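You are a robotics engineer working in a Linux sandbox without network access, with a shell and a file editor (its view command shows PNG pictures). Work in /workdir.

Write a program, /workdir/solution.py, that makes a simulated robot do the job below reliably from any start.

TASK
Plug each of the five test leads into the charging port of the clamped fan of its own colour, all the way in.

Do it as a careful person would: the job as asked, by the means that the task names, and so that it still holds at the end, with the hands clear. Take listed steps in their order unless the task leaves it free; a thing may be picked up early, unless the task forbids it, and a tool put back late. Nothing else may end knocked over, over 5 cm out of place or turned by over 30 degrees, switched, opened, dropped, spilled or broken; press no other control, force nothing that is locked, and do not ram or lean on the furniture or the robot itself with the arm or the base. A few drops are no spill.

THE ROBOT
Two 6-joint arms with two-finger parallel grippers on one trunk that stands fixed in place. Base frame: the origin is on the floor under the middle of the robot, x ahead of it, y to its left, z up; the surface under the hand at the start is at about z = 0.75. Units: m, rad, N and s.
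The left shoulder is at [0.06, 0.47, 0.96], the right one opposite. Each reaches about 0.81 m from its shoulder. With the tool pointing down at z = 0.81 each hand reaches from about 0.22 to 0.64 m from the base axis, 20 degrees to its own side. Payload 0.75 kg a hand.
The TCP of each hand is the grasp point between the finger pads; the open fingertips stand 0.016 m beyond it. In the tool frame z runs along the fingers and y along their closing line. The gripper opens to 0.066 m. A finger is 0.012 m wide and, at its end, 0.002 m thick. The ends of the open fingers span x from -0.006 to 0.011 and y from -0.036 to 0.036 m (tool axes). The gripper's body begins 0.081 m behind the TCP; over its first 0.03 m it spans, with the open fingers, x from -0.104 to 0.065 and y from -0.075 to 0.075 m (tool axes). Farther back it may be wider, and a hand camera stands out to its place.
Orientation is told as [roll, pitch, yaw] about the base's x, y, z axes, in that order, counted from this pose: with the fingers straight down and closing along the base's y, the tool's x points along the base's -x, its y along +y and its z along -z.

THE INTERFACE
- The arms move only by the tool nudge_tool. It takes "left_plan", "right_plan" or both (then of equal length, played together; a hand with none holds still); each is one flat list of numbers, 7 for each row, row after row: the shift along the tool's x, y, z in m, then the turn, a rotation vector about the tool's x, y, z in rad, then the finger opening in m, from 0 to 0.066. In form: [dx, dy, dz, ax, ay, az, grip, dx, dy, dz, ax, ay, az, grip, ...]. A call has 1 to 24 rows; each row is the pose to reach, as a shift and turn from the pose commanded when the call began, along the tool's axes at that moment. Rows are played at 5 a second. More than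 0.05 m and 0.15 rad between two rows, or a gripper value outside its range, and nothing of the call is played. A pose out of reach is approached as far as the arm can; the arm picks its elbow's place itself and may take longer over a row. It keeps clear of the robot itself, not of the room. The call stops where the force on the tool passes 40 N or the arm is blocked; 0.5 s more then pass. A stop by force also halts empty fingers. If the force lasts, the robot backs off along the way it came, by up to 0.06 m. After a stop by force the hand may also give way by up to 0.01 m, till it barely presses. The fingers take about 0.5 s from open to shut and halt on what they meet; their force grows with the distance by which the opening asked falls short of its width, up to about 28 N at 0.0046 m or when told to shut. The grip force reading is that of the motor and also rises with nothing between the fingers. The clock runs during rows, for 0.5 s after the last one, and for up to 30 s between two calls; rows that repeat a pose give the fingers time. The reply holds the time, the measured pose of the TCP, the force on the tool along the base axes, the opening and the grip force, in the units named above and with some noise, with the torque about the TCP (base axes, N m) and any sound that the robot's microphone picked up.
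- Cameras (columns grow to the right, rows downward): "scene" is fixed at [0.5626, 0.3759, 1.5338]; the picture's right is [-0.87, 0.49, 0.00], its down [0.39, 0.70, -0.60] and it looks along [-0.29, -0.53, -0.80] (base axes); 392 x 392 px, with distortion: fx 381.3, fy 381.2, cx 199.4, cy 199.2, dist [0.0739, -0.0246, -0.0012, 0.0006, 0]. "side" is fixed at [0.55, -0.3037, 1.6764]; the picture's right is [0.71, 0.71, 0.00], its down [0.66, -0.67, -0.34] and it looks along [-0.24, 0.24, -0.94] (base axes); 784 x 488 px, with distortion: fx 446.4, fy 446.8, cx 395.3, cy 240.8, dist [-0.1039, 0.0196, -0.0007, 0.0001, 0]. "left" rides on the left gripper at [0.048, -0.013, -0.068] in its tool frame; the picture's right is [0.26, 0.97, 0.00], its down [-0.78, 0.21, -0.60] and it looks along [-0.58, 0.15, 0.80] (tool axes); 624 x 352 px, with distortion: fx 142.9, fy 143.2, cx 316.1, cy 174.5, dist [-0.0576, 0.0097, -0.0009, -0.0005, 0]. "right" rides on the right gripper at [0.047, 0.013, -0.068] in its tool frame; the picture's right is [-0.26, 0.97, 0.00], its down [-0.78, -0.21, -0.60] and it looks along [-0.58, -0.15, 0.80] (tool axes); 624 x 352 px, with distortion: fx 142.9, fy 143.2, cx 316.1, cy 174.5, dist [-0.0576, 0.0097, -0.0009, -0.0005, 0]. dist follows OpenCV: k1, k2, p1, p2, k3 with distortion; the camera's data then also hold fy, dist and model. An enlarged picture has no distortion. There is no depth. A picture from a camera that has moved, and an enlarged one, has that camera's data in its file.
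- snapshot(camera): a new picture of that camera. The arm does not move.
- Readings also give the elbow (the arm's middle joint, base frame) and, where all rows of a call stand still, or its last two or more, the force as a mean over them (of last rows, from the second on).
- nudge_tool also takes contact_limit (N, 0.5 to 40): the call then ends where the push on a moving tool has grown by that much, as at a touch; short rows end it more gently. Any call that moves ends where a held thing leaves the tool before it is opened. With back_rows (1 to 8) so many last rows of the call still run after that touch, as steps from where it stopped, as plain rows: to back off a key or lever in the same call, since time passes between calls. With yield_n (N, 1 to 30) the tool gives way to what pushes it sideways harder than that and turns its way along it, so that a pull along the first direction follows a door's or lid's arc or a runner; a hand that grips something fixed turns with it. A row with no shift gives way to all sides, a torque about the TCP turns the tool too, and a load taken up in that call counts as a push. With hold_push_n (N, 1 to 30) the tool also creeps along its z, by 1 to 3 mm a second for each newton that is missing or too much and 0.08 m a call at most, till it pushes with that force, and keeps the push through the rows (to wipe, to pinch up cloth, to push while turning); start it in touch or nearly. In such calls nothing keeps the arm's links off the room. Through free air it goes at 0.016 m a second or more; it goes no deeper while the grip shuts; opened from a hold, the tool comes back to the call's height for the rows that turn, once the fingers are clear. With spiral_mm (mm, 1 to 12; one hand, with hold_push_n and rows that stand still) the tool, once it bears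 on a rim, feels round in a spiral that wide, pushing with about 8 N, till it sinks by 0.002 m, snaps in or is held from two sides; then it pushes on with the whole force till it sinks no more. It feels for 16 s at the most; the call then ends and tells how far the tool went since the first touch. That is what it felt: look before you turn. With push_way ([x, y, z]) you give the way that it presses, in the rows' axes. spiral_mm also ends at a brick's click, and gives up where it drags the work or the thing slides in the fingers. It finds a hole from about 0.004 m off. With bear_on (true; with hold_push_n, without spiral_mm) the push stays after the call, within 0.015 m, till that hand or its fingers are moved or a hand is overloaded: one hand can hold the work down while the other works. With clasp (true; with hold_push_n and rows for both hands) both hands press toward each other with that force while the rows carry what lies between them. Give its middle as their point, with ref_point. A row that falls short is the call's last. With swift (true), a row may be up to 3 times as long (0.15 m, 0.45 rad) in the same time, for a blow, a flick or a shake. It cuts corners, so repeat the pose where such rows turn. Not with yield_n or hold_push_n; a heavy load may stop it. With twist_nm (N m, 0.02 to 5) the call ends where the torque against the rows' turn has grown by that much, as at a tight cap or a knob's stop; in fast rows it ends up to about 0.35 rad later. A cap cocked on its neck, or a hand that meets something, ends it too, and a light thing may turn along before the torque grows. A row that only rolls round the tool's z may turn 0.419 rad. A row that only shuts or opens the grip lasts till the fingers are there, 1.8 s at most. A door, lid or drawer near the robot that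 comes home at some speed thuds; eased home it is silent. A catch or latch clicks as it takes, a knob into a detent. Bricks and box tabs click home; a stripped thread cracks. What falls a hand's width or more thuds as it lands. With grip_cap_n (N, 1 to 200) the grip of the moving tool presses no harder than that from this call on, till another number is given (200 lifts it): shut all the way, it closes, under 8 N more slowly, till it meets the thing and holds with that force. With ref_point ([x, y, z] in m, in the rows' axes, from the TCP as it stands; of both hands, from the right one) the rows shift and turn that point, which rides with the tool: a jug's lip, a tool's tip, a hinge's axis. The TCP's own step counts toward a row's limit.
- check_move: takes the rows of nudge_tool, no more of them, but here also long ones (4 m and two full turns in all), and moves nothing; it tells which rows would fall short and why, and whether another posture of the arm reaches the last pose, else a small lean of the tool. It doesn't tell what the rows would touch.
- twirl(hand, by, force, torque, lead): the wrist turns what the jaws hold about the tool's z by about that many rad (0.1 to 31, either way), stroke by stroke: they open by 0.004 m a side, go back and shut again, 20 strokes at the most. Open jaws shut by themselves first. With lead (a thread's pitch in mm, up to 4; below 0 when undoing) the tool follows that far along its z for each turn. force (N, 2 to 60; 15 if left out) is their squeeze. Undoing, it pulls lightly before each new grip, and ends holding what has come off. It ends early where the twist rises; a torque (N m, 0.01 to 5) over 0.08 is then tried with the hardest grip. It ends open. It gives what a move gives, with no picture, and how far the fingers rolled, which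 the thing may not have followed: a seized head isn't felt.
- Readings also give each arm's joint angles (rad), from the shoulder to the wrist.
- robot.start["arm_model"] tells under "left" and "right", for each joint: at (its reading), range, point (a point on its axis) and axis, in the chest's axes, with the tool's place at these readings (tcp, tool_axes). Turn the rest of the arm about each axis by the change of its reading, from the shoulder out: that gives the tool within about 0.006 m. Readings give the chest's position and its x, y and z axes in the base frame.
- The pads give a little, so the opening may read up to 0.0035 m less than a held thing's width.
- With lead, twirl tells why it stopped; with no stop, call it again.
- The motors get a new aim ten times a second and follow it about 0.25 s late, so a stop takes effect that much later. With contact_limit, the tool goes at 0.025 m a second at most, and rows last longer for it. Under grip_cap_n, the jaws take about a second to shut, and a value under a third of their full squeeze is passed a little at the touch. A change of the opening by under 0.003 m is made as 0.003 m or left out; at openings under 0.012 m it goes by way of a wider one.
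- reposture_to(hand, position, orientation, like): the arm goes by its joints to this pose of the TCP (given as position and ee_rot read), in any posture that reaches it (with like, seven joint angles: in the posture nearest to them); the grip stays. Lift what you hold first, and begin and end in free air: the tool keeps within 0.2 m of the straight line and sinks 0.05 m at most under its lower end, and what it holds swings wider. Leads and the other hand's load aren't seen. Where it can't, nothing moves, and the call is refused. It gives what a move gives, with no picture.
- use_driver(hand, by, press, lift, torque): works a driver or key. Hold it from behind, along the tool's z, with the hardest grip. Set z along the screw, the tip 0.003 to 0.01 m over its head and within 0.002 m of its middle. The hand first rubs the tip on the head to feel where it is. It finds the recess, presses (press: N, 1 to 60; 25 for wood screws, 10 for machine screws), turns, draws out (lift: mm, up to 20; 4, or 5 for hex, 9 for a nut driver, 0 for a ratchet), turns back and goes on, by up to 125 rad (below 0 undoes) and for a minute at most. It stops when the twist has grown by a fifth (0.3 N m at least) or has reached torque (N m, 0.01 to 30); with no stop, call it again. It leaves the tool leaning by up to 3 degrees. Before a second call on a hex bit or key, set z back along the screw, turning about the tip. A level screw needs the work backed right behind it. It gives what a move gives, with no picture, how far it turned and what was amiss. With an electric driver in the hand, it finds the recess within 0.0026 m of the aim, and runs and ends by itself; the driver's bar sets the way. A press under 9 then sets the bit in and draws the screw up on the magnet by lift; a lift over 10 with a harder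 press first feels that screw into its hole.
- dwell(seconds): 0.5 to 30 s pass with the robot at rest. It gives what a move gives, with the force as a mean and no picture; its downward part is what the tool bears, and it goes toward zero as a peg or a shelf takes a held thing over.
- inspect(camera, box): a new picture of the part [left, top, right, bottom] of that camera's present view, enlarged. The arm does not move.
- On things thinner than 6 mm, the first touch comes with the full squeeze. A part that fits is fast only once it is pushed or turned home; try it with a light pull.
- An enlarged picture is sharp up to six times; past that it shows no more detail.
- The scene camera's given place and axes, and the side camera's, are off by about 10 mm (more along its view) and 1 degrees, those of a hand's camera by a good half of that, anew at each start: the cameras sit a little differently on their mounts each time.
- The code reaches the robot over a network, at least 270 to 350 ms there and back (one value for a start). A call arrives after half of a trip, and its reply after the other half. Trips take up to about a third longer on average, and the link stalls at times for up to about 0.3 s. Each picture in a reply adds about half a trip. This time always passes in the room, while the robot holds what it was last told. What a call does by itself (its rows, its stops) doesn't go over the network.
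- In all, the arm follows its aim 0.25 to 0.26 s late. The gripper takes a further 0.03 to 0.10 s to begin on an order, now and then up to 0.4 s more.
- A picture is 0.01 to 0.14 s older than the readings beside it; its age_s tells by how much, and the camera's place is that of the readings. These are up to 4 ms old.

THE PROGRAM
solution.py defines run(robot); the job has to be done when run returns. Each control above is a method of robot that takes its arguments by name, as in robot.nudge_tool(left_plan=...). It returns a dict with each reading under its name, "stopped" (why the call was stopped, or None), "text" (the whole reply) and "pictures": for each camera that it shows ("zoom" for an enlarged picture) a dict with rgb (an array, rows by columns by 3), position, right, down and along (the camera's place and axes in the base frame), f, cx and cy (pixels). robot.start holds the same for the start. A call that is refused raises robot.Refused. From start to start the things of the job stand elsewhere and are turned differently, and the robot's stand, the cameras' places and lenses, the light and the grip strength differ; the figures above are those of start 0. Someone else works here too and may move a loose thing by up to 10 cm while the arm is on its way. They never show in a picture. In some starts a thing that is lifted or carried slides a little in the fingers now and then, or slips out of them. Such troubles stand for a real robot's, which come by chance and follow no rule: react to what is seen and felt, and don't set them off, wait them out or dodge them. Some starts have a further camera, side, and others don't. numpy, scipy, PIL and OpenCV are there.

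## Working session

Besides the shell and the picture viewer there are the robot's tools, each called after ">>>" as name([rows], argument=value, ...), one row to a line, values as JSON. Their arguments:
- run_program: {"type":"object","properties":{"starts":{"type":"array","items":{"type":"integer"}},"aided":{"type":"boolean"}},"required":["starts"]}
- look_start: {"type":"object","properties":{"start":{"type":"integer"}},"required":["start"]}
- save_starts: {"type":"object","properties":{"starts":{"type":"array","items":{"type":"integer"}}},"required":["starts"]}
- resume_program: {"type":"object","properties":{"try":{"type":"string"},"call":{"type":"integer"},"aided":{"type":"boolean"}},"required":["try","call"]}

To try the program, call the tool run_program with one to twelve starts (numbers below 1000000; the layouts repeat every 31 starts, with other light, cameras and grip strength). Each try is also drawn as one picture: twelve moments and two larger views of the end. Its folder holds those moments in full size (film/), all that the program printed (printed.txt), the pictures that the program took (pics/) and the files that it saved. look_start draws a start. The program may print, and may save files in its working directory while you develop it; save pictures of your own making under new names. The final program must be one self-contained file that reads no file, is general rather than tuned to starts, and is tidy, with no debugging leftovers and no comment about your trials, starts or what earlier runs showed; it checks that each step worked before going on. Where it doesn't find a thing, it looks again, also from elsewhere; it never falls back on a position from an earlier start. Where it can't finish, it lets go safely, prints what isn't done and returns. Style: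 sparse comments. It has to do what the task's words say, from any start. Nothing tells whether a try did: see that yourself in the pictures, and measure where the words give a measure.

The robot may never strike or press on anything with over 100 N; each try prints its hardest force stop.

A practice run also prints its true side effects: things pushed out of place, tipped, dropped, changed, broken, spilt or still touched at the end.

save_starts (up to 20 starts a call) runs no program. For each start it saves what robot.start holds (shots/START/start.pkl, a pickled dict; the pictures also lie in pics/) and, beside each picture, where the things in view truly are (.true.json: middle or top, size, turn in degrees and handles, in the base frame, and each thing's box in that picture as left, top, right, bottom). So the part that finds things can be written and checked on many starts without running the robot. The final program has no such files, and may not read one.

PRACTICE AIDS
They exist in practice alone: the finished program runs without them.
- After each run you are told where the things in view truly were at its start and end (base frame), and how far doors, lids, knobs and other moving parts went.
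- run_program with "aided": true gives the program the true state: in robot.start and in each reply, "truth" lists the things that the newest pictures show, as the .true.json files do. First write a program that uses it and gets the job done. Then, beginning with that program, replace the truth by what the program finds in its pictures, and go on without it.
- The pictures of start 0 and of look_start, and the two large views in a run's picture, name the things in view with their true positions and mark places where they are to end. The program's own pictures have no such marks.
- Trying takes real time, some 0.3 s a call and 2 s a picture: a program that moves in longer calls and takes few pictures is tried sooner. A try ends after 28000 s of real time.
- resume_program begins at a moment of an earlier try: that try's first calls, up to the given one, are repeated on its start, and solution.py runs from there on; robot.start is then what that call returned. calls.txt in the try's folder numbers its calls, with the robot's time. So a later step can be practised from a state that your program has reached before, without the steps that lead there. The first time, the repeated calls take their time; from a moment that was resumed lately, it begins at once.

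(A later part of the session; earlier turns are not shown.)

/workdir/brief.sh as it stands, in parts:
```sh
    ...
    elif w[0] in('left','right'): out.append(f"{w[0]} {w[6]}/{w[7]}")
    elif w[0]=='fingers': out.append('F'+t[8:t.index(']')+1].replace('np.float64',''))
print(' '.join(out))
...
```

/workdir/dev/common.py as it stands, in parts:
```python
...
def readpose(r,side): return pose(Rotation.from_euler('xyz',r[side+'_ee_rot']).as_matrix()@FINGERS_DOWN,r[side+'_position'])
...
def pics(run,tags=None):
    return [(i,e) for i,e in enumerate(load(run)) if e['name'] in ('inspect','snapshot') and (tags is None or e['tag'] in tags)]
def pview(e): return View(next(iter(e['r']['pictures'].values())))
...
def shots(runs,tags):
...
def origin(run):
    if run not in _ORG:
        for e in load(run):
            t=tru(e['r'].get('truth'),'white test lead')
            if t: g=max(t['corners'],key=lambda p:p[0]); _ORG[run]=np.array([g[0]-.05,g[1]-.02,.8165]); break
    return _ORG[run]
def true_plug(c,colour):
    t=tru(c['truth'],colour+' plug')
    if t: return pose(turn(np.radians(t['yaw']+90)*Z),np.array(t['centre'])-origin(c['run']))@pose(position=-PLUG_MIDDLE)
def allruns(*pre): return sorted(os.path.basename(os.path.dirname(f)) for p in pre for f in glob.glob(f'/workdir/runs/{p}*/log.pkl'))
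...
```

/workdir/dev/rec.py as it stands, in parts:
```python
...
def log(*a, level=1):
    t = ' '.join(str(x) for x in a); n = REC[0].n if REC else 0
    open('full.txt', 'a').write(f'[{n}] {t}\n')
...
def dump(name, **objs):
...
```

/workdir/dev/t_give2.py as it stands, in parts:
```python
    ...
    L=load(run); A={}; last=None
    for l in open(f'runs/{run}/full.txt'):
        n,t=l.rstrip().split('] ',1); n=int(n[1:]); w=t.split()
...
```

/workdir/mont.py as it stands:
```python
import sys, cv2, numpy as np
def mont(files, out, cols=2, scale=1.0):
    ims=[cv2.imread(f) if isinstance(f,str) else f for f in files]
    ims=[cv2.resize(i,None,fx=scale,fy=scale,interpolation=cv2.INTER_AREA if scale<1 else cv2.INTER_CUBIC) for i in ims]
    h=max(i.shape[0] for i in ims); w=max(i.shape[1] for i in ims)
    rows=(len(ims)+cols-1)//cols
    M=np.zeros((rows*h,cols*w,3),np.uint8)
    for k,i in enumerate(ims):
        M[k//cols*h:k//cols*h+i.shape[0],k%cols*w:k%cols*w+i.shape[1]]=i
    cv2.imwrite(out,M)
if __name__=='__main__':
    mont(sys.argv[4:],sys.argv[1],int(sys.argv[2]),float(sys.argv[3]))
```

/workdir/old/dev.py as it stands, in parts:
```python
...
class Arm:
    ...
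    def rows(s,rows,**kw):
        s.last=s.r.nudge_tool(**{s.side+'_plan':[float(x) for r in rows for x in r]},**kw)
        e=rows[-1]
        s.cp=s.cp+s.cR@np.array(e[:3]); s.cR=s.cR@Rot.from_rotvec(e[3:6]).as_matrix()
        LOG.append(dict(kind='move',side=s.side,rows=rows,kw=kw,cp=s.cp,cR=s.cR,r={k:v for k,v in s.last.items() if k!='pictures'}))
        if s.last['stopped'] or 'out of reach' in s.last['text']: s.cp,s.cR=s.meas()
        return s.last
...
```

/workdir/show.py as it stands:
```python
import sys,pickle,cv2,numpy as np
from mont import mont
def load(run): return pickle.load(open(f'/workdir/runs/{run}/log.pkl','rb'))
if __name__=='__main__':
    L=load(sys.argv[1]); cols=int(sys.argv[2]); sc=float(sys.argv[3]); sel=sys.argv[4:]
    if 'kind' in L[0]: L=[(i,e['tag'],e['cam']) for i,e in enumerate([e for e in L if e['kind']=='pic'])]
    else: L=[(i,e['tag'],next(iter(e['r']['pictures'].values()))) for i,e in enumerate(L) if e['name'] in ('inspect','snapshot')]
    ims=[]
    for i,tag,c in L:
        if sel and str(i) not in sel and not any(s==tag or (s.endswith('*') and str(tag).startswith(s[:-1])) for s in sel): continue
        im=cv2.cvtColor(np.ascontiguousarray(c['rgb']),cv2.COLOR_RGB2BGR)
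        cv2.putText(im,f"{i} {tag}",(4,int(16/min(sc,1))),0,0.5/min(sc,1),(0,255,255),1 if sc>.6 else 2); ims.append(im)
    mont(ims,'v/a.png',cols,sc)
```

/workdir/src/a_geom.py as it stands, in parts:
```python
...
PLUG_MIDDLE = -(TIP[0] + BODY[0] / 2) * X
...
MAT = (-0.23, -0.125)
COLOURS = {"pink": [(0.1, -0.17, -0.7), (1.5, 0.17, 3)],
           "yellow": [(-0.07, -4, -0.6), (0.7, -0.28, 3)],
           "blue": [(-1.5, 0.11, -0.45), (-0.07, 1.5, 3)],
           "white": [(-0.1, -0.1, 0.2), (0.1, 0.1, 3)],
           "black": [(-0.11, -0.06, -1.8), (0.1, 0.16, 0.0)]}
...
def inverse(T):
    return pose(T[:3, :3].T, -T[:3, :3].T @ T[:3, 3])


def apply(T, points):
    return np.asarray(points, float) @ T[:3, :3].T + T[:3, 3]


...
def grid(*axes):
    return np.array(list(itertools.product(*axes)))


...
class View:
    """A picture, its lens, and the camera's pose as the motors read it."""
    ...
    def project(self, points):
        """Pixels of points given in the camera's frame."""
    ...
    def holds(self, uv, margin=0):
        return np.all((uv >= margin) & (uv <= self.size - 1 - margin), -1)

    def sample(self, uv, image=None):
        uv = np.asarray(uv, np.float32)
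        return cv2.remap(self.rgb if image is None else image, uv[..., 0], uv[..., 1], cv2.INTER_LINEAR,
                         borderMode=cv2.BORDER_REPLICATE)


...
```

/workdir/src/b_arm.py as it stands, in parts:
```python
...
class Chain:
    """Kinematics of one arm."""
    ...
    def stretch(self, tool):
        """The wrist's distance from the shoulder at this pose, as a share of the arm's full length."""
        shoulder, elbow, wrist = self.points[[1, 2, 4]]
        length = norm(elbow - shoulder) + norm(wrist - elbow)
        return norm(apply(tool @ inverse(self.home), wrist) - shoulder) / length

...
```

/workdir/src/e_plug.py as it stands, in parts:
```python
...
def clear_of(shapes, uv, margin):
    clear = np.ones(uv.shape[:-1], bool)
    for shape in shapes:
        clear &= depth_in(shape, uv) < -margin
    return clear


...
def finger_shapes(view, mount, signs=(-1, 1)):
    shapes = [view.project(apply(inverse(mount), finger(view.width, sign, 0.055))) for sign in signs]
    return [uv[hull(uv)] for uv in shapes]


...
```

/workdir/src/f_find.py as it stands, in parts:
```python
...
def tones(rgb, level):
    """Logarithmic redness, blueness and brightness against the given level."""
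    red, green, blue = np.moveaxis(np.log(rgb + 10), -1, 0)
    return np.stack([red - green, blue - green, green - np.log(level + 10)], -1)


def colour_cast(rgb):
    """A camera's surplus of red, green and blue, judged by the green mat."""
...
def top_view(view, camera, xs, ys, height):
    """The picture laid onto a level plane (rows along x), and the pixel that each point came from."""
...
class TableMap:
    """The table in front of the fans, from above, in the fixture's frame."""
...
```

View /workdir/v/a.png

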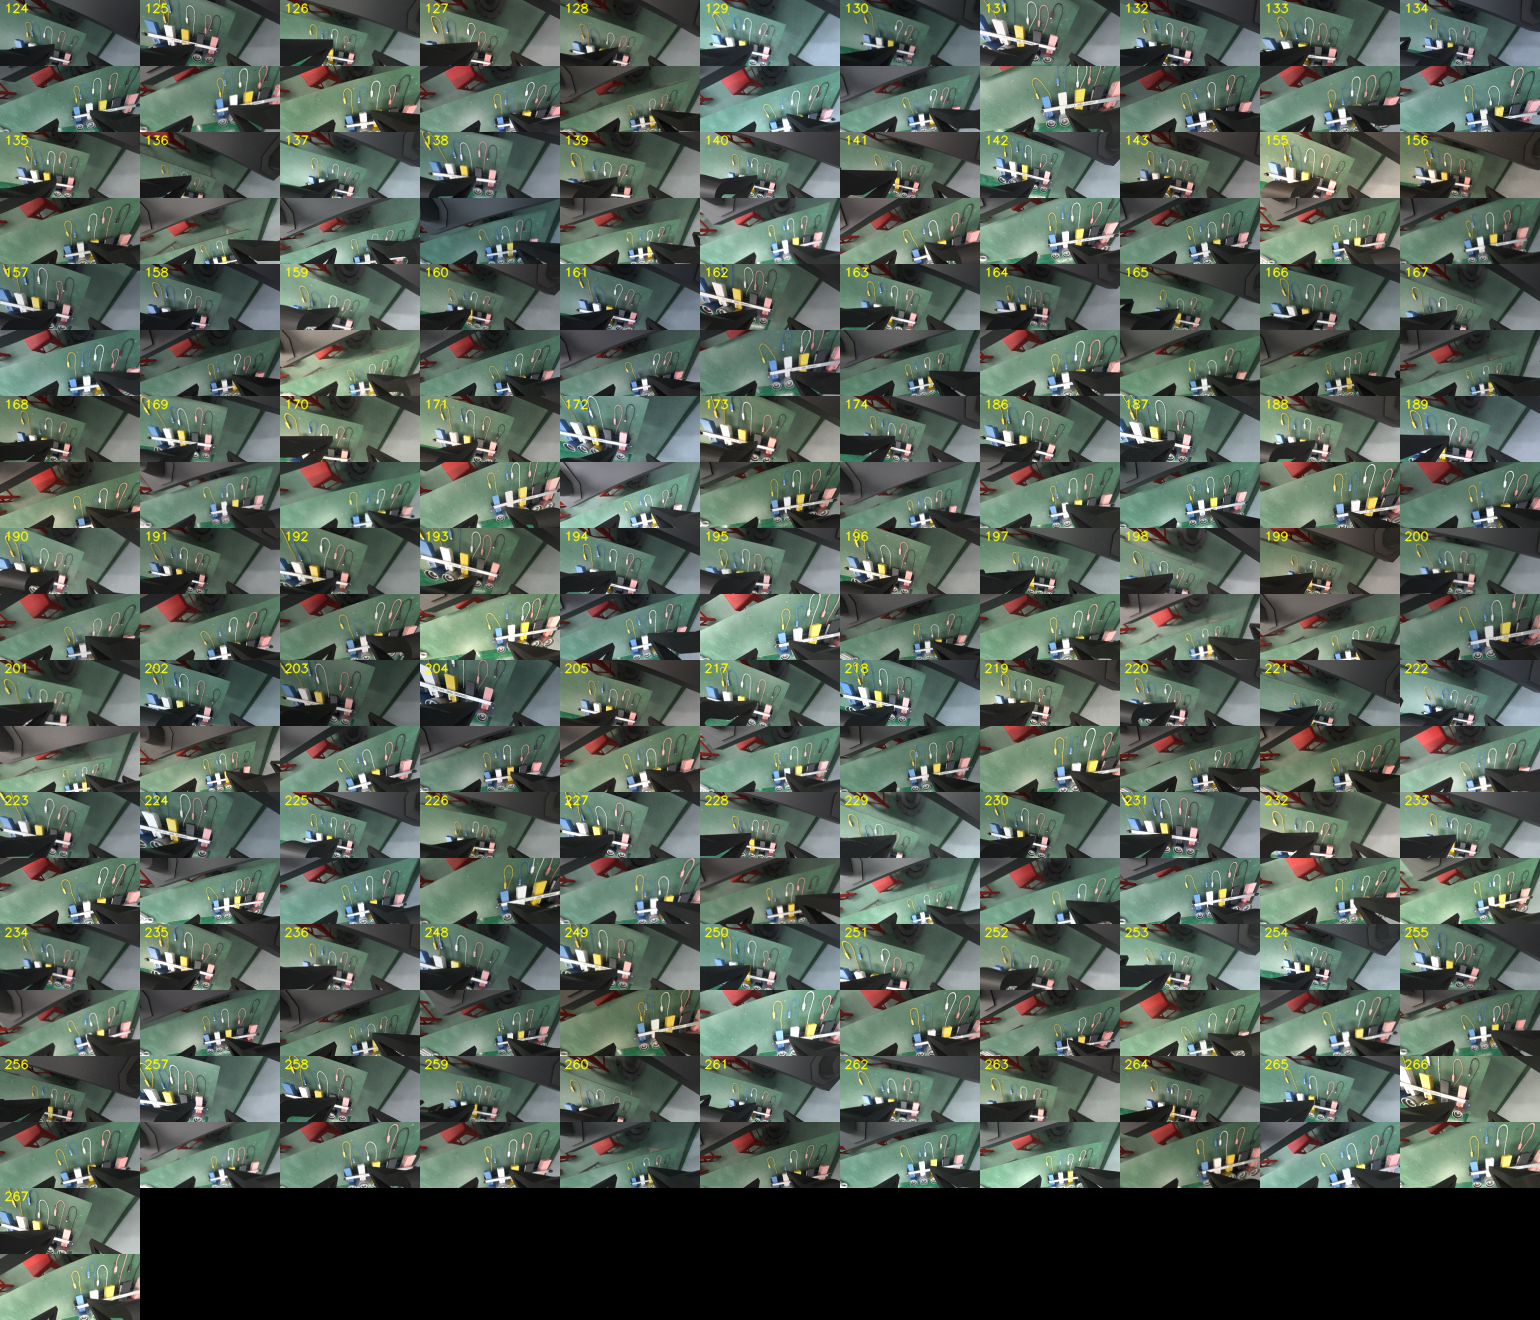

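```bash
cd /workdir; cat > dev/t_x.py <<'E'
from dev.common import *
L=load('040_start102'); P=L[0]['r']['pictures']
print({s:colour_cast(View(P[s]).rgb).round(2) for s in P})
mont([cv2.resize(bgr(View(P[s])),None,fx=.75,fy=.75)[:270,:470] for s in P],'v/a.png',4,.8)
print(L[0]['r']['text'][-600:])
E
python3 -m dev.t_x
```

```text
{'scene': array([-0.04,  0.  ,  0.  ]), 'right': array([ 0.03,  0.  , -0.04]), 'left': array([0., 0., 0.]), 'side': array([ 0.05,  0.  , -0.01])}
.3, -0.6]
left_wrist_torque: [0.0, 0.0, -0.02]
left_width: 0.066
left_gripper_force: 0.1
left_joint angles: [0.895, 0.241, 0.0, 1.344, 0.002, 1.58, 0.892]
left_elbow: [0.1411, 0.3691, 1.2371]
right_position: [0.269, -0.1043, 1.0596]
right_ee_rot: [-0.018, 0.01, 0.005]
right_wrist_force: [-0.8, 0.3, -0.2]
right_wrist_torque: [0.02, 0.03, -0.04]
right_width: 0.066
right_gripper_force: 0.1
right_joint angles: [1.051, 0.229, 0.0, 1.272, 0.0, 1.66, 1.045]
right_elbow: [0.1231, -0.3611, 1.2391]
chest position: [-0.0002, -0.0001, 0.9601]
chest axes: [[1.0, 0.0, 0.0], [0.0, 1.0, 0.0], [0.0, 0.0, 1.0]]
```

View /workdir/v/a.png

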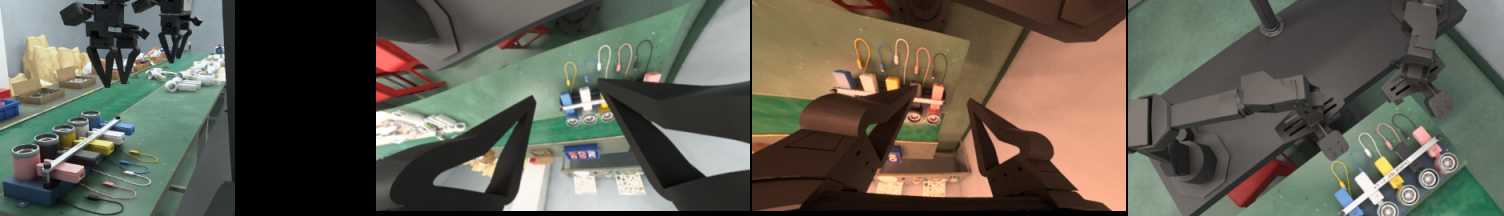

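```bash
cd /workdir; cat > dev/t_light.py <<'E'
from dev.common import *
def starts():
    seen=set()
    for d in sorted(glob.glob('shots/*'),key=lambda d:int(d[6:])): seen.add(int(d[6:])); yield int(d[6:]),pickle.load(open(d+'/start.pkl','rb'))
    for run in allruns('037','038','040'):
        n=int(run.split('start')[1])
        if n not in seen: seen.add(n); yield n,load(run)[0]['r']
if __name__=='__main__':
    S={n:{k:v for k,v in s.items() if k!='truth'} for n,s in starts()}
    for s in S.values(): s['pictures']={k:s['pictures'][k] for k in ('left','right')}
    pickle.dump(S,open('dev/starts.pkl','wb'))
E
python3 -m dev.t_light; cat > dev/t_x.py <<'E'
from dev.common import *
S=pickle.load(open('dev/starts.pkl','rb')); rows=[]
for n,s in S.items():
    for side in ('left','right'):
        v=View(s['pictures'][side]); v.width=.066; mount=inverse(readpose(s,side))@v.read
        uv=np.stack(np.meshgrid(np.arange(624),np.arange(352)),-1).astype(float)
        rgb=cv2.blur(v.rgb,(3,3))
        shapes=finger_shapes(v,mount); f=~clear_of(shapes,uv,-8)
        fing=rgb[f].mean(0); fm=np.median(rgb[f],0)
        top,tuv=top_view(v,v.read,np.arange(.26,.5,.005),np.arange(-.3,.3,.005),.75)
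        ok=v.holds(tuv)&clear_of(shapes,tuv,10)
        t=tones(top[ok],100); mat=np.median(t,0)
        g=v.rgb[...,1]; noise=np.median(np.abs(g-cv2.medianBlur(g,3))[f].mean())
        rows.append((n,side=='left',*np.log(fm[[0,2]]/fm[1]),fm[1],*(mat[:2]-MAT),np.median(top[ok,1]),*colour_cast(v.rgb)[[0,2]],noise,ok.sum()))
R=np.array(rows); np.set_printoptions(precision=2)
print('n left | finger r b G | mat r b G | cast r b | noise px')
for k in (5,6,7,10):
    o=np.argsort(R[:,k]); print('col',k); print(R[np.r_[o[:4],o[-4:]]])
print(R.std(0), np.median(R,0))
E
python3 -m dev.t_x
```

```text
n left | finger r b G | mat r b G | cast r b | noise px
col 5
[[ 138.      0.     -0.17    0.08   30.33   -0.09    0.08  106.91   -0.11    0.06    0.8  4737.  ]
 [   1.      0.     -0.14    0.01   36.22   -0.07    0.06  116.1    -0.09    0.04    0.8  5354.  ]
 [  40.      0.     -0.13   -0.04   34.67   -0.07   -0.03  127.34   -0.07   -0.03    0.75 4884.  ]
 [ 129.      0.     -0.12    0.07   43.78   -0.06    0.06  157.61   -0.07    0.06    0.67 4994.  ]
 [ 156.      1.      0.06   -0.12   27.78    0.13   -0.06   93.64    0.09   -0.1     1.41 4811.  ]
 [ 199.      1.      0.09   -0.09   31.22    0.13   -0.06  121.11    0.11   -0.07    1.11 5293.  ]
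 [ 266.      1.     -0.01   -0.11   39.      0.13   -0.04  122.66    0.05   -0.07    0.57 4848.  ]
 [ 102.      1.      0.47   -0.35   33.      0.41   -0.23  117.32    0.      0.      0.82 5215.  ]]
col 6
[[ 102.      1.      0.47   -0.35   33.      0.41   -0.23  117.32    0.      0.      0.82 5215.  ]
 [ 221.      0.      0.02   -0.14   34.28    0.06   -0.1   108.85    0.06   -0.09    0.51 5276.  ]
 [  15.      0.      0.02   -0.14   28.89    0.05   -0.09  111.39    0.03   -0.1     0.64 4873.  ]
 [ 249.      0.      0.02   -0.15   35.89    0.11   -0.09  105.73    0.04   -0.11    0.99 5220.  ]
 [ 134.      1.     -0.1     0.11   32.78   -0.02    0.08  123.82   -0.03    0.08    0.89 5202.  ]
 [  43.      1.     -0.07    0.1    37.67    0.01    0.09  144.26   -0.01    0.08    1.   5068.  ]
 [ 204.      1.     -0.13    0.07   24.89    0.07    0.09   87.99   -0.01    0.05    1.04 4880.  ]
 [  14.      1.     -0.11    0.12   41.33   -0.02    0.12  129.68   -0.05    0.09    1.45 5031.  ]]
col 7
[[  12.      1.      0.     -0.1    22.56    0.06   -0.05   82.75    0.05   -0.05    0.79 4989.  ]
 [ 100.      1.     -0.13    0.06   27.22    0.02    0.07   83.95   -0.02    0.04    1.36 5080.  ]
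 [ 204.      1.     -0.13    0.07   24.89    0.07    0.09   87.99   -0.01    0.05    1.04 4880.  ]
 [  38.      1.     -0.08    0.05   25.44    0.04    0.06   88.97   -0.      0.03    0.66 5035.  ]
 [ 250.      0.     -0.08   -0.03   46.89   -0.02   -0.    167.5    -0.03    0.      0.89 4859.  ]
 [ 172.      0.     -0.05    0.03   52.78   -0.      0.03  168.52   -0.      0.03    0.56 4574.  ]
 [  43.      0.     -0.08    0.03   54.89    0.02    0.06  169.52    0.01    0.07    0.98 4637.  ]
 [  99.      0.     -0.07   -0.01   47.33    0.     -0.01  170.84   -0.02   -0.01    0.79 5165.  ]]
col 10
[[  93.      1.     -0.1     0.01   36.11   -0.04    0.01  119.04   -0.04    0.      0.35 4604.  ]
 [ 200.      1.     -0.06    0.01   27.78    0.04    0.02  109.74    0.     -0.01    0.35 4662.  ]
 [ 234.      0.     -0.01   -0.07   40.22    0.04   -0.03  144.54    0.02   -0.03    0.35 5304.  ]
 [  69.      0.     -0.08   -0.01   37.56    0.05    0.04  136.25   -0.02    0.01    0.36 4899.  ]
 [ 219.      1.      0.03   -0.06   36.      0.09   -0.06  137.15    0.07   -0.07    1.66 5317.  ]
 [ 256.      1.     -0.01   -0.03   30.89    0.05   -0.01  107.4     0.03   -0.02    1.73 4828.  ]
 [ 261.      0.     -0.02   -0.09   31.56    0.04   -0.04  104.18    0.03   -0.04    1.79 5218.  ]
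 [ 137.      0.     -0.06   -0.04   44.56    0.01    0.01  141.8    -0.      0.02    1.98 4448.  ]]
[ 83.07   0.5    0.05   0.06   6.33   0.05   0.04  17.28   0.03   0.04   0.34 255.25] [ 156.      0.5    -0.05   -0.02   35.33    0.02   -0.    124.71    0.01   -0.01    0.9  5023.  ]
```

```bash
cd /workdir; cat > dev/t_x.py <<'E'
from dev.common import *
np.set_printoptions(precision=2)
L=load('040_start102'); v=pview(L[11]); rgb=v.rgb
im=cv2.resize(bgr(v)[:170,80:340],None,fx=3,fy=3,interpolation=cv2.INTER_NEAREST)
for name,(x,y) in dict(blue=(138,20),white=(208,20),white2=(213,35),yellow=(262,35),black=(318,55),pink=(372,62),pink2=(368,80),mat=(60,40),bar=(170,65),wall=(520,200),wall2=(300,270),finger=(100,280)).items():
    p=rgb[y-1:y+2,x-1:x+2].mean((0,1)); print(name,p.round(),np.log(p[[0,2]]/p[1]))
# neutral ramp: wall + fingers, by green level
m=np.zeros(rgb.shape[:2],bool); m[200:340,:]=True; m[60:200,480:]=True
for g in (15,30,50,80,110,140,170,190,205,220,235,248):
    k=m&(np.abs(rgb[...,1]-g)<5)
    if k.sum()>20: p=np.median(rgb[k],0); print(g,k.sum(),p,np.log(p[[0,2]]/p[1]))
print('normal'); 
L=load('040_start101'); v=pview([e for i,e in pics('040_start101',['find_fixture'])][0]); rgb=v.rgb
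for g in (15,30,50,80,110,140,170,190,205,220,235,248):
    k=m&(np.abs(rgb[...,1]-g)<5)
    if k.sum()>20: p=np.median(rgb[k],0); print(g,k.sum(),p,np.log(p[[0,2]]/p[1]))
E
python3 -m dev.t_x
```

```text
blue [215. 179. 175.] [ 0.19 -0.02]
white [251. 203. 159.] [ 0.21 -0.24]
white2 [246. 193. 152.] [ 0.24 -0.24]
yellow [255. 221.  96.] [ 0.14 -0.84]
black [153. 102.  79.] [ 0.41 -0.25]
pink [255. 178. 140.] [ 0.36 -0.24]
pink2 [255. 178. 139.] [ 0.36 -0.24]
mat [180. 146. 101.] [ 0.21 -0.37]
bar [254. 227. 185.] [ 0.11 -0.21]
wall [236. 168. 136.] [ 0.34 -0.21]
wall2 [254. 205. 167.] [ 0.21 -0.21]
finger [33. 20. 13.] [ 0.52 -0.4 ]
15 12297 [30. 17. 10.] [ 0.57 -0.53]
30 9197 [47. 30. 21.] [ 0.45 -0.36]
50 1411 [73. 48. 36.] [ 0.42 -0.29]
80 841 [123.  80.  60.] [ 0.43 -0.29]
110 260 [158. 110.  85.] [ 0.36 -0.26]
140 2421 [199. 141. 113.] [ 0.34 -0.22]
170 11835 [239. 170. 138.] [ 0.34 -0.21]
190 3015 [255. 188. 154.] [ 0.3 -0.2]
205 3241 [255. 204. 166.] [ 0.22 -0.21]
220 1304 [255. 219. 177.] [ 0.15 -0.21]
235 350 [255. 234. 182.] [ 0.09 -0.25]
normal
15 2179 [16. 16. 16.] [0. 0.]
30 20371 [30. 31. 30.] [-0.03 -0.03]
50 3409 [47. 49. 46.] [-0.04 -0.06]
80 745 [76. 80. 76.] [-0.05 -0.05]
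110 1984 [108. 110. 102.] [-0.02 -0.08]
140 3967 [132. 140. 140.] [-0.06  0.  ]
170 7476 [162. 170. 172.] [-0.05  0.01]
190 3509 [181. 189. 191.] [-0.04  0.01]
205 2302 [196. 205. 207.] [-0.04  0.01]
220 564 [221. 219. 204.] [ 0.01 -0.07]
235 419 [234. 235. 220.] [-0.   -0.07]
248 128 [241. 246. 234.] [-0.02 -0.05]
```

```bash
cd /workdir; cat > dev/t_x.py <<'E'
from dev.common import *
import collections
np.set_printoptions(precision=2)
R=collections.defaultdict(list)
for c in shots(allruns('035','038','040'),['measure_lying','scan']):
    v=c['view']; lev=np.median(v.rgb[...,1])
    for col in (COLOURS if c['tag']=='scan' else [c['colour']]):
        if not c['truth']: continue
        T=true_plug(c,col)
        if T is None or T[2,3]>-.05: continue
        if c['tag']=='scan':
            t=TableMap(v,c['camera'],c['mount'],[]) if col=='pink' or 't' not in dir() else t
        uv=v.project(apply(inverse(c['camera'])@T,PLUG_MIDDLE+grid([-.006,0,.006],[-.002,.002],[.004]))[None])
        if not v.holds(uv).all() or not clear_of(finger_shapes(v,c['mount']),uv,3).all(): continue
        R[c['tag'],col].append((*np.median(v.sample(uv)[0],0),lev))
for k in sorted(R):
    A=np.array(R[k]); print(k,len(A),'R',np.percentile(A[:,0],[5,25,50,75,95]).round(),'G',np.percentile(A[:,1],[5,25,50,75,95]).round(),'B',np.percentile(A[:,2],[5,50,95]).round(),'G/lev',np.percentile(A[:,1]/A[:,3],[5,25,50,75,95]))
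E
python3 -m dev.t_x
```

```text
('measure_lying', 'black') 22 R [ 65.  78.  88.  94. 100.] G [ 66.  78.  88.  95. 102.] B [ 68.  90. 104.] G/lev [0.68 0.7  0.72 0.73 0.77]
('measure_lying', 'blue') 22 R [ 89. 101. 118. 123. 135.] G [129. 150. 164. 172. 189.] B [177. 223. 253.] G/lev [1.11 1.19 1.25 1.34 1.69]
('measure_lying', 'pink') 44 R [213. 231. 241. 255. 255.] G [151. 174. 205. 224. 242.] B [149. 203. 240.] G/lev [1.38 1.5  1.55 1.6  1.72]
('measure_lying', 'white') 22 R [222. 231. 243. 253. 255.] G [218. 230. 242. 254. 255.] B [213. 241. 255.] G/lev [1.65 1.82 1.89 2.01 2.33]
('measure_lying', 'yellow') 49 R [215. 236. 254. 255. 255.] G [186. 216. 234. 254. 255.] B [ 75. 111. 198.] G/lev [1.43 1.54 1.58 1.62 1.69]
('scan', 'black') 51 R [ 64.  79.  88.  99. 115.] G [ 65.  82.  91. 102. 116.] B [ 68.  94. 119.] G/lev [0.47 0.55 0.6  0.67 0.73]
('scan', 'blue') 65 R [ 97. 111. 134. 148. 171.] G [145. 165. 188. 201. 225.] B [195. 245. 255.] G/lev [0.93 1.09 1.22 1.28 1.43]
('scan', 'pink') 72 R [224. 237. 251. 255. 255.] G [169. 206. 235. 251. 255.] B [165. 236. 255.] G/lev [1.24 1.39 1.5  1.57 1.65]
('scan', 'white') 59 R [225. 239. 253. 255. 255.] G [227. 239. 254. 255. 255.] B [225. 254. 255.] G/lev [1.38 1.51 1.63 1.72 1.85]
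('scan', 'yellow') 58 R [225. 244. 254. 255. 255.] G [209. 231. 251. 254. 255.] B [107. 154. 230.] G/lev [1.31 1.42 1.53 1.66 1.76]
```

```bash
cd /workdir; cat > dev/t_x.py <<'E'
from dev.common import *
from dev.t_light import starts
np.set_printoptions(precision=2)
for cam in ('scene','side'):
    rows=[]
    for n,s in starts():
        if cam not in s['pictures']: continue
        rgb=View(s['pictures'][cam]).rgb; lum=rgb.mean(-1); dark=(lum>25)&(lum<70)&(np.abs(np.log((rgb[...,1]+3)**2/(rgb[...,0]+3)/(rgb[...,2]+3)))<.25)
        m=np.median(rgb[dark],0); rows.append((n,*np.log(m[[0,2]]/m[1]),np.median(lum),dark.mean()))
    R=np.array(rows); o=np.argsort(R[:,1]-R[:,2]); print(cam,len(R)); print(R[np.r_[o[:4],o[-4:]]]); o=np.argsort(R[:,3]); print(R[np.r_[o[:2],o[-2:]]])
E
python3 -m dev.t_x; ./brief.sh 040 | awk '/^== /{p=($2=="040_start98")} p' | grep -v "^ *$" | grep -v "out of reach" | cut -c1-420
```

```text
scene 157
[[ 31.    -0.2    0.14  93.33   0.27]
 [129.    -0.15   0.13  97.33   0.15]
 [ 66.    -0.19   0.08 121.     0.14]
 [ 37.    -0.19   0.08  99.33   0.26]
 [  8.    -0.02  -0.12  92.67   0.27]
 [224.     0.08  -0.02  71.     0.42]
 [104.     0.04  -0.08 103.33   0.17]
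 [ 15.     0.12  -0.19  92.     0.16]]
[[224.     0.08  -0.02  71.     0.42]
 [100.    -0.02   0.04  71.67   0.38]
 [253.    -0.02  -0.08 131.67   0.13]
 [ 43.    -0.12   0.09 144.67   0.14]]
side 157
[[  4.    -0.1    0.11  82.67   0.25]
 [161.    -0.09   0.12  87.33   0.23]
 [172.    -0.11   0.06 108.     0.08]
 [251.    -0.08   0.09  91.33   0.2 ]
 [159.     0.04  -0.08 118.33   0.05]
 [193.     0.04  -0.1   54.33   0.34]
 [219.     0.06  -0.08  96.67   0.14]
 [  8.     0.04  -0.13 101.     0.09]]
[[193.     0.04  -0.1   54.33   0.34]
 [204.    -0.02   0.05  77.67   0.35]
 [155.     0.    -0.06 123.33   0.07]
 [198.    -0.05   0.   168.67   0.02]]
== 040_start98
F[(0.98)] left 9/9 F[(1.0)] right 7/7 
63:yellow r0.35 mv L0.98 P(-0,1,0 w11.2) H0.93 
85:blue r0.35 in L0.96 P(0,0,1 w11.2) H0.92 H0.94 OK(8.2,-0.5,0.5) Sbl0.93/0.7 
126:white r0.35 in L0.95 P(-0,-0,0 w11.2) H0.82 H0.87 OK(7.0,-0.8,0.1) Swh0.91/0.3 
164:pink l0.35 mv L0.95 P(-0,0,0 w11.2) H0.84 
188:black l0.35 in L0.97 P(1,-1,1 w11.2) H0.94 H0.86 FAIL(0.8,0.8,-0.5) H0.84 OK(9.6,0.6,2.5) Sbl0.8/1.7 
242:pink l0.35 in sightFalse[-0.10.6] L0.96 P(0,-1,1 w11.2) H0.74 H0.93 OK(8.4,0.3,0.4) Spi0.91/1.3 
280:yellow r0.65 in sightFalse[-0.-0.5] L0.93 P(-1,0,0 w11.2) H0.87 H0.96 FAIL(-0.2,0.9,-1.3) H0.94 FAIL(1.2,-0.3,-0.3) H0.92 FAIL(-0.9,1.4,0.1) H0.93 FAIL(-1.9,-0.1,-0.3) H0.87 FAIL(-1.1,0.3,0.3) H0.84 FAIL(-0.9,1.1,0.5) H0.93 FAIL(-1.0,0.9,-0.6) H0.93 FAIL(-0.9,1.4,-0.2) H0.94 FAIL(-1.1,0.2,-0.3) H0.93 
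  454 TROUBLE yellow the plug sits badly in the fingers 
466:yellow r0.65 in L0.93 
472:yellow r0.65 in sightFalse[0.8-0.3] 
 L0.93 
  505 TROUBLE yellow the hand was stopped 
508:yellow r0.65 in L0.94 
514:yellow r0.65 in 
 L0.93 
  548 TROUBLE yellow the hand was stopped 
551:yellow r0.65 in L0.93 
557:yellow r0.65 in sightFalse[0.5-0.8] 
 L0.91 
  586 TROUBLE yellow the hand was stopped 
589:yellow r0.65 in L0.94 P(-1,-0,1 w13.7) P(1,2,4 w11.2) H0.89 H0.92 FAIL(0.7,-0.3,2.1) H0.95 FAIL(-0.6,-0.4,-1.7) H0.94 FAIL(-1.8,0.4,-1.3) H0.84 FAIL(1.5,0.8,0.5) H0.95 FAIL(-1.4,0.0,-1.3) H0.94 FAIL(1.6,0.8,3.6) H0.94 FAIL(-1.1,1.0,-2.4) H0.74 FAIL(4.8,0.6,6.9) H0.93 
  751 TROUBLE yellow the plug sits badly in the fingers 
763:yellow r0.65 in L0.94 P(-0,2,2 w13.3) P(0,1,3 w11.2) H0.86 H0.92 FAIL(-0.7,1.2,0.5) H0.91 FAIL(-1.2,1.5,-0.1) H0.91 FAIL(-0.9,1.6,-0.5) H0.8 FAIL(-0.8,1.5,-2.1) H0.79 OK(6.6,-0.6,1.3) Sye0.9/1.2 Spi0.89/2.0 Sbl0.78/2.0 Sye0.91/1.6 Swh0.86/-0.1 Sbl0.86/0.5
```

```bash
cd /workdir; awk -F']' '{n=substr($1,2)+0; if (n>=280 && n<=375) print}' runs/040_start98/full.txt | cut -c1-150; ls runs | grep -E "start(5|36|67|98)$"
```

```text
[280] seated pink 0.91 1.0 [ 1.3  0.4 -0.5 -0.  23.5  0.5]
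[280] plan yellow
[280] TAKE yellow right pitch 0.65 to [6.5 0.  0. ]
[284] sight False [-0.  -0.5]
[287] lying 0.93 [ -50.3 -222.3    0. ] [ 0.01 -0.   -0.4 ]
[289]   0.0 [-7.1  3.3 13.6] [ 4.  2.  4. -9. -1. 12.]
[290]   0.0 [-6.9  2.4  8.1] [ 3.  1.  3. -8. -1.  7.]
[291]   0.0 [-2.8  1.8  6.3] [ 4.  2.  4. -8. -1.  7.]
[292]   0.0 [-2.2  3.1  3.6] [ 2.  2.  5. -4.  1.  4.]
[293]   0.0 [-1.4  0.7  0.2] [ 1.  2.  4. -2.  2.  2.]
[294] pick [-1.   0.1  0.3] 0.0112
[296] held 0.87 [ -0.5  -0.2   0.2   6.3 -13.   -1.7] 0.0112
[299] held 0.96 [-0.1  0.1  0.   0.1  0.6  2.3] 0.0112
[300]   0.0 [-15.5  -0.6  -1.6] [  3. -18.  25.   1. -14.   6.]
[301]   0.0 [-10.9  -0.9   0.5] [  2. -15.  21.  -1. -15.   6.]
[302]   0.0 [-6.6  0.6  1.8] [  2. -14.  21.  -1. -14.   7.]
[303]   0.0 [-4.6  0.3  1.4] [  2. -10.  15.  -2. -11.   5.]
[304]   0.0 [-2.1 -0.   0.1] [ 2. -8. 12. -1. -9.  3.]
[305]   0.0 [-1.7  0.4  0.1] [ 1. -5.  6. -1. -7. -1.]
[306]   0.0 [-1.3  1.1 -0. ] [-1. -4.  4. -0. -5. -3.]
[307]   0.0 [-1.2  1.2 -0. ] [-3. -3.  2.  1. -3. -5.]
[308]   0.0 [-1.2  1.3 -0.1] [-4. -2. -1.  2. -1. -6.]
[309]   0.0 [-1.2  1.2 -0.1] [-6. -4.  3.  1. -3. -5.]
[310]   0.0 [-0.2  0.9 -1.3] [-6. -7.  7. -1. -5.  1.]
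[310] push False [-0.2  0.9 -1.3] heard: snap sighted
[311]   0.0 [12.6  0.5 -1.2] [ -5. -11.  15.  -4.  -8.   6.]
[312]   0.0 [ 9.9 -3.6 -4.6] [ -2. -14.  14.  -5.  -8.   9.]
[313]   0.0 [ 5.2 -2.2 -2.9] [ -0. -17.  15.  -5. -10.   9.]
[314]   0.0 [ 1.1 -1.9 -1.9] [  1. -17.  10.  -3.  -7.   8.]
[315] held 0.94 [ -0.    0.2   1.6  -3.1 -66.3   8.9] 0.0112
[316]   0.0 [-12.1   0.3   3.5] [  2. -15.  11.  -1.  -7.   5.]
[317]   0.0 [-8.  -0.9  2.4] [  2. -11.   6.   2.  -4.   0.]
[318]   0.0 [-6.2  0.7  1. ] [  3. -12.  12.  -1.  -7.   4.]
[319]   0.0 [-3.1  0.7  1.6] [  4. -16.  23.  -3. -15.   7.]
[320]   0.0 [-2.4  0.2 -2.8] [  3. -18.  19.  -2. -11.   7.]
[321]   0.0 [-0.7 -0.6 -3.6] [  3. -15.   8.  -1.  -3.   4.]
[322]   0.0 [-0.7 -0.8 -3.4] [  3. -13.  -2.   1.   4.   0.]
[323]   0.0 [-1.5  0.8 -0.3] [  2. -12.  -2.  -1.   4.   1.]
[324]   0.0 [-1.4  0.6 -0.3] [  1. -16.   6.  -4.  -3.   3.]
[325]   0.0 [-1.1  0.4 -0.4] [ -0. -20.  13.  -6. -10.   5.]
[326]   2.5 [-0.6  0.2 -0.4] [-18. -20.   9. -13.  -9.   4.] 
[327]   5.0 [-0.2 -0.2 -0.5] [-36. -20.   5. -19.  -8.   4.] 
[328]   7.5 [ 0.6 -0.1 -0.8] [-53. -20.   2. -25.  -8.   3.] 
[329]  10.0 [ 0.9 -0.1 -0.9] [-70. -25.   7. -34. -14.   6.] 
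[330] push False [ 1.2 -0.3 -0.3]  sighted
[331]   0.0 [11.6 -0.1 -0.1] [ -0. -23.  14.  -3. -11.   7.]
[332]   0.0 [ 9.4 -1.3  2. ] [  1. -21.  14.  -2. -11.   7.]
[333]   0.0 [ 5.2 -1.5  0.7] [  2. -20.  12.   0. -10.   5.]
[334]   0.0 [-0.6  0.1 -0. ] [  1. -20.  11.   2. -10.   2.]
[335] held 0.92 [ -0.1  -0.1   0.3   1.7 -12.   -3.4] 0.0112
[336]   0.0 [-12.2   1.3   3.9] [  2. -18.  12.   4.  -9.  -0.]
[337]   0.0 [-9.1  0.2  4.7] [  2. -14.  13.   2. -11.  -1.]
[338]   0.0 [-7.2  0.7  1.9] [  2. -13.  14.   1. -13.   0.]
[339]   0.0 [-4.6  0.2  0.3] [  1. -12.  13.   2. -13.  -1.]
[340]   0.0 [-2.5  1.2  1. ] [  0. -12.  15.   2. -14.  -1.]
[341]   0.0 [-1.8  1.3  0.1] [ -2. -10.  11.   1. -11.  -0.]
[342]   0.0 [-1.6  1.3  0.1] [ -3.  -9.   9.   0. -10.   1.]
[343]   0.0 [-1.5  1.7  0.3] [-5. -7.  5.  0. -6.  0.]
[344]   0.0 [-0.9  1.8  0.4] [-6. -4. -0.  2. -1. -1.]
[345]   0.0 [-1.   1.5  0.2] [-8. -9. 10.  0. -7. -1.]
[346]   0.0 [-0.9  1.4  0.1] [-9. -8.  7.  1. -4. -0.]
[346] push False [-0.9  1.4  0.1]  sighted
[347]   0.0 [12.5  0.8  0.1] [-9. -9.  8.  3. -1. -3.]
[348]   0.0 [ 9.8 -3.3 -4. ] [ -6. -15.  16.   1.  -8.   1.]
[349]   0.0 [ 6.4 -4.4 -4.5] [ -2. -16.  12.   1.  -7.   1.]
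[350]   0.0 [ 1.9 -1.8 -2.4] [ -0. -19.  13.   1.  -7.   4.]
[351]   0.0 [ 0.7 -2.2 -0.5] [  1. -17.   9.   1.  -6.   6.]
[352] held 0.93 [ 0.   0.   0.   1.4 -1.6  0.1] 0.0112
[353]   0.0 [-12.8   0.5   5.1] [  1. -13.   8.   2.  -6.   4.]
[354]   0.0 [-8.2 -0.6  2.8] [ 3. -8.  3.  2. -3.  0.]
[355]   0.0 [-6.6  1.1  1.5] [  3. -10.   9.   1.  -6.   4.]
[356]   0.0 [-3.6  1.   0.4] [  3. -12.  13.  -0.  -8.   6.]
[357]   0.0 [-1.2  0.9  0. ] [  3. -14.  19.  -2. -10.   9.]
[358]   0.0 [-1.   1.8  0.5] [  2. -19.  26.  -4. -15.  10.]
[359]   0.0 [-0.6 -2.2 -7.1] [  2. -19.  15.  -4.  -8.   6.]
[360]   0.0 [-0.9 -1.  -3.8] [  1. -20.  10.  -1.  -5.   3.]
[361]   0.0 [-0.6  1.7  3.1] [  0. -21.  18.  -4. -11.   6.]
[362]   0.0 [-1.7 -0.1 -0.4] [ -1. -16.   6.  -3.  -5.   2.]
[363]   0.0 [-1.9 -0.7 -0.3] [ -2. -18.  12.  -6. -14.   3.]
[363] push False [-1.9 -0.1 -0.3]  sighted
[364]   0.0 [11.7  0.  -0.3] [ -4. -17.   9.  -3. -11.   1.]
[365]   0.0 [10.3 -0.8 -0. ] [ -2. -20.  13.  -0. -12.   2.]
[366]   0.0 [ 5.3 -1.8  0.6] [ -0. -16.   8.   0.  -9.   3.]
[367]   0.0 [0.8 0.6 0.7] [  1. -17.  11.  -2.  -9.   8.]
[368] held 0.87 [ -0.3  -0.    0.5  -4.2 -14.   -3.5] 0.0112
[369]   0.0 [-14.1   0.2  -0.9] [ -0. -20.  15.   0. -12.   6.]
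[370]   0.0 [-9.2  0.5  1.1] [  0. -18.  12.   0.  -9.   1.]
[371]   0.0 [-6.4  1.2  3.3] [ -0. -15.  10.   1.  -6.  -1.]
[372]   0.0 [-2.5  0.6  1.9] [  0. -12.   7.   3.  -2.  -3.]
[373]   0.0 [-2.4  0.1  0.5] [  0. -11.   7.   0.  -3.  -2.]
[374]   0.0 [-2.1  0.4  0.5] [-1. -8.  2. -2. -2. -3.]
[375]   0.0 [-1.6  1.3  0.3] [-2. -8.  4. -5. -4. -0.]
013_start5
020_start5
032_start36
033_start36
033_start67
035_start67
040_start98
```

```bash
cd /workdir; cat > dev/t_x.py <<'E'
from dev.common import *
import re,collections
rows=[]; lay={}
for run in allruns('03','040'):
    if run[:3] in('034','036','039','030','031') : continue
    try: L=load(run); o=origin(run)
    except Exception as e: continue
    n0=int(run.split('start')[1]); lay[n0%31]=tuple(o[:2].round(2)); ch={s:Chain(L[0]['r'],s) for s in('left','right')}
    cur=None
    for l in open(f'runs/{run}/full.txt'):
        n=int(l[1:l.index(']')]); w=l.split()
        if w[1]=='TAKE': cur=[run,w[2],w[3],float(w[5]),None,0,0]
        if w[1]=='push' and cur:
            if cur[4] is None: cur[4]=ch[cur[2]].stretch(readpose(L[n]['r'],cur[2])); rows.append(cur)
            cur[5]+=1; cur[6]+=w[2]=='True'
print(sorted(collections.Counter(lay.values()).items())); print(lay)
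for lo,hi in ((0,.8),(.8,.88),(.88,.92),(.92,.94),(.94,.95),(.95,.96),(.96,1)):
    r=[x for x in rows if lo<=x[4]<hi]; print(lo,hi,len(r),'first',sum(x[5]==1 for x in r),'pushes',sorted(x[5] for x in r if x[5]>1))
for x in sorted(rows,key=lambda x:-x[4])[:22]: print(x[0],x[1],x[2],x[3],round(x[4],3),x[5],x[6],lay[int(x[0].split('start')[1])%31])
E
python3 -m dev.t_x 2>&1 | sed 's/np.float64//g'
```

```text
[(((0.35), (-0.05)), 3), (((0.4), (-0.1)), 2), (((0.4), (0.0)), 5), (((0.4), (0.05)), 2), (((0.45), (-0.05)), 1), (((0.45), (0.0)), 1), (((0.45), (0.05)), 2), (((0.5), (-0.05)), 1)]
{10: ((0.4), (0.05)), 11: ((0.4), (0.0)), 5: ((0.45), (0.05)), 7: ((0.35), (-0.05)), 0: ((0.4), (-0.1)), 9: ((0.4), (0.0)), 4: ((0.45), (0.0)), 6: ((0.4), (0.05)), 8: ((0.4), (0.0)), 1: ((0.35), (-0.05)), 12: ((0.5), (-0.05)), 13: ((0.45), (0.05)), 14: ((0.35), (-0.05)), 16: ((0.4), (-0.1)), 17: ((0.4), (0.0)), 2: ((0.4), (0.0)), 3: ((0.45), (-0.05))}
0 0.8 115 first 104 pushes [2, 2, 2, 2, 2, 2, 2, 3, 3, 4, 7]
0.8 0.88 24 first 23 pushes [2]
0.88 0.92 18 first 14 pushes [2, 2, 2, 6]
0.92 0.94 9 first 8 pushes [2]
0.94 0.95 4 first 3 pushes [5]
0.95 0.96 5 first 2 pushes [5, 8, 9]
0.96 1 1 first 1 pushes []
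035_start67 yellow right 0.65 0.972 1 1 ((0.45), (0.05))
040_start98 yellow right 0.65 0.96 9 0 ((0.45), (0.05))
033_start67 yellow right 0.65 0.959 1 1 ((0.45), (0.05))
033_start36 yellow right 0.65 0.958 5 1 ((0.45), (0.05))
040_start98 yellow right 0.65 0.956 8 0 ((0.45), (0.05))
040_start103 yellow right 0.45 0.95 1 1 ((0.4), (0.05))
040_start98 yellow right 0.65 0.948 5 1 ((0.45), (0.05))
038_start44 yellow right 0.65 0.947 1 1 ((0.45), (0.05))
038_start43 black left 0.45 0.945 1 1 ((0.5), (-0.05))
032_start10 yellow right 0.45 0.943 1 1 ((0.4), (0.05))
033_start37 white left 0.35 0.935 1 1 ((0.4), (0.05))
033_start37 yellow right 0.45 0.934 1 1 ((0.4), (0.05))
035_start68 yellow right 0.55 0.934 1 1 ((0.4), (0.05))
040_start99 yellow right 0.55 0.934 1 1 ((0.4), (0.05))
035_start68 white left 0.35 0.933 1 1 ((0.4), (0.05))
038_start47 black left 0.35 0.932 2 1 ((0.4), (-0.1))
040_start99 white left 0.35 0.931 1 1 ((0.4), (0.05))
038_start43 yellow right 0.35 0.923 1 1 ((0.5), (-0.05))
040_start93 black left 0.35 0.922 1 1 ((0.4), (-0.1))
032_start62 black left 0.35 0.919 2 1 ((0.4), (-0.1))
033_start35 yellow right 0.45 0.912 1 1 ((0.45), (0.0))
035_start70 yellow right 0.35 0.906 1 1 ((0.4), (0.0))
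```

```bash
cd /workdir; cat dev/t_bias.py; python3 -m dev.t_bias 040_start98 2>&1 | tail -40 | cut -c1-200; python3 show.py 040_start98 3 0.6 284 287 299 315 335 476
```

```text
import re,sys,glob,numpy as np
np.set_printoptions(precision=2,suppress=True,linewidth=170)
nums=lambda s:[float(x) for x in re.findall(r'-?\d+\.?\d*',s)]
rows=[]
for d in sorted(g for p in sys.argv[1:] for g in glob.glob(f'/workdir/runs/{p}_*')):
    A={};side=None;last=None
    for l in open(d+'/full.txt'):
        n,t=l.rstrip().split('] ',1); w=t.split()
        if w[0] in('left','right'): v=nums(t); A[w[0]]=dict(off=v[2:8],fr=v[8:12],ly=[],se=[],pu=[],h=[])
        elif w[0]=='TAKE': side=w[2]; last=None
        elif w[0]=='TROUBLE' and 'injected' in t: break
        elif w[0]=='lying': v=nums(t); (v[0]>.8 and abs(v[5])<.06) and A[side]['ly'].append(v[1:7])
        elif w[0]=='pick': last='pick'
        elif w[0]=='held' and last=='pick': A[side]['h'].append(nums(t)[1:7]); last=None
        elif w[0]=='push': A[side]['pu'].append([w[1]=='True']+nums(t)[:3]); last='push'
        elif w[0]=='seated' and last=='push': v=nums(t); v[0]>.6 and A[side]['se'].append(v[2:8]); last=None
    for s,a in A.items():
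        if not a['se'] or not a['ly']: continue
        ex=(a['fr'][0]-353+25)%50-25; pu=np.array(a['pu']); ok=pu[pu[:,0]>0]
        rows.append((d[-11:].lstrip('/'),s[0],np.r_[a['off'][3:],ex,np.mean(a['ly'],0)[2],np.mean(a['se'],0),np.mean(a['h'],0)[[2,3,4,5]],ok[:,1:].mean(0),(pu[:,0]==0).sum()]))
names='j3 j4 j5 ex lyz sx sy sz sroll spitch syaw hz hroll hpitch hyaw px py pz fails'.split()
rows.sort(key=lambda r:r[2][1]); M=np.array([r[2] for r in rows])
print(' '*14,' '.join(f'{n:>6}' for n in names))
for r in rows[:8]+rows[-6:]: print(r[0],r[1],' '.join(f'{x:6.1f}' for x in r[2]))
print('mean'.ljust(14),' '.join(f'{x:6.1f}' for x in M.mean(0))); print('sd'.ljust(14),' '.join(f'{x:6.1f}' for x in M.std(0)))
C=np.corrcoef(M.T)
for k in range(3): print(('corr '+names[k]).ljust(14),' '.join(f'{x:6.2f}' for x in C[k]))
for k in range(3): print(('per100 '+names[k]).ljust(14),' '.join(f'{x:6.2f}' for x in 100*C[k]*M.std(0)/M.std(0)[k]))
print(len(M))
/workdir/dev/t_bias.py:25: RuntimeWarning: Mean of empty slice.
  print('mean'.ljust(14),' '.join(f'{x:6.1f}' for x in M.mean(0))); print('sd'.ljust(14),' '.join(f'{x:6.1f}' for x in M.std(0)))
numpy/_core/_methods.py:144: RuntimeWarning: invalid value encountered in scalar divide
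  ret = ret.dtype.type(ret / rcount)
Traceback (most recent call last):
  File "/workdir/dev/t_bias.py", line 25, in <module>
    print('mean'.ljust(14),' '.join(f'{x:6.1f}' for x in M.mean(0))); print('sd'.ljust(14),' '.join(f'{x:6.1f}' for x in M.std(0)))
                                                         ~~~~~~^^^
TypeError: 'numpy.float64' object is not iterable
                   j3     j4     j5     ex    lyz     sx     sy     sz  sroll spitch   syaw     hz  hroll hpitch   hyaw     px     py     pz  fails
```

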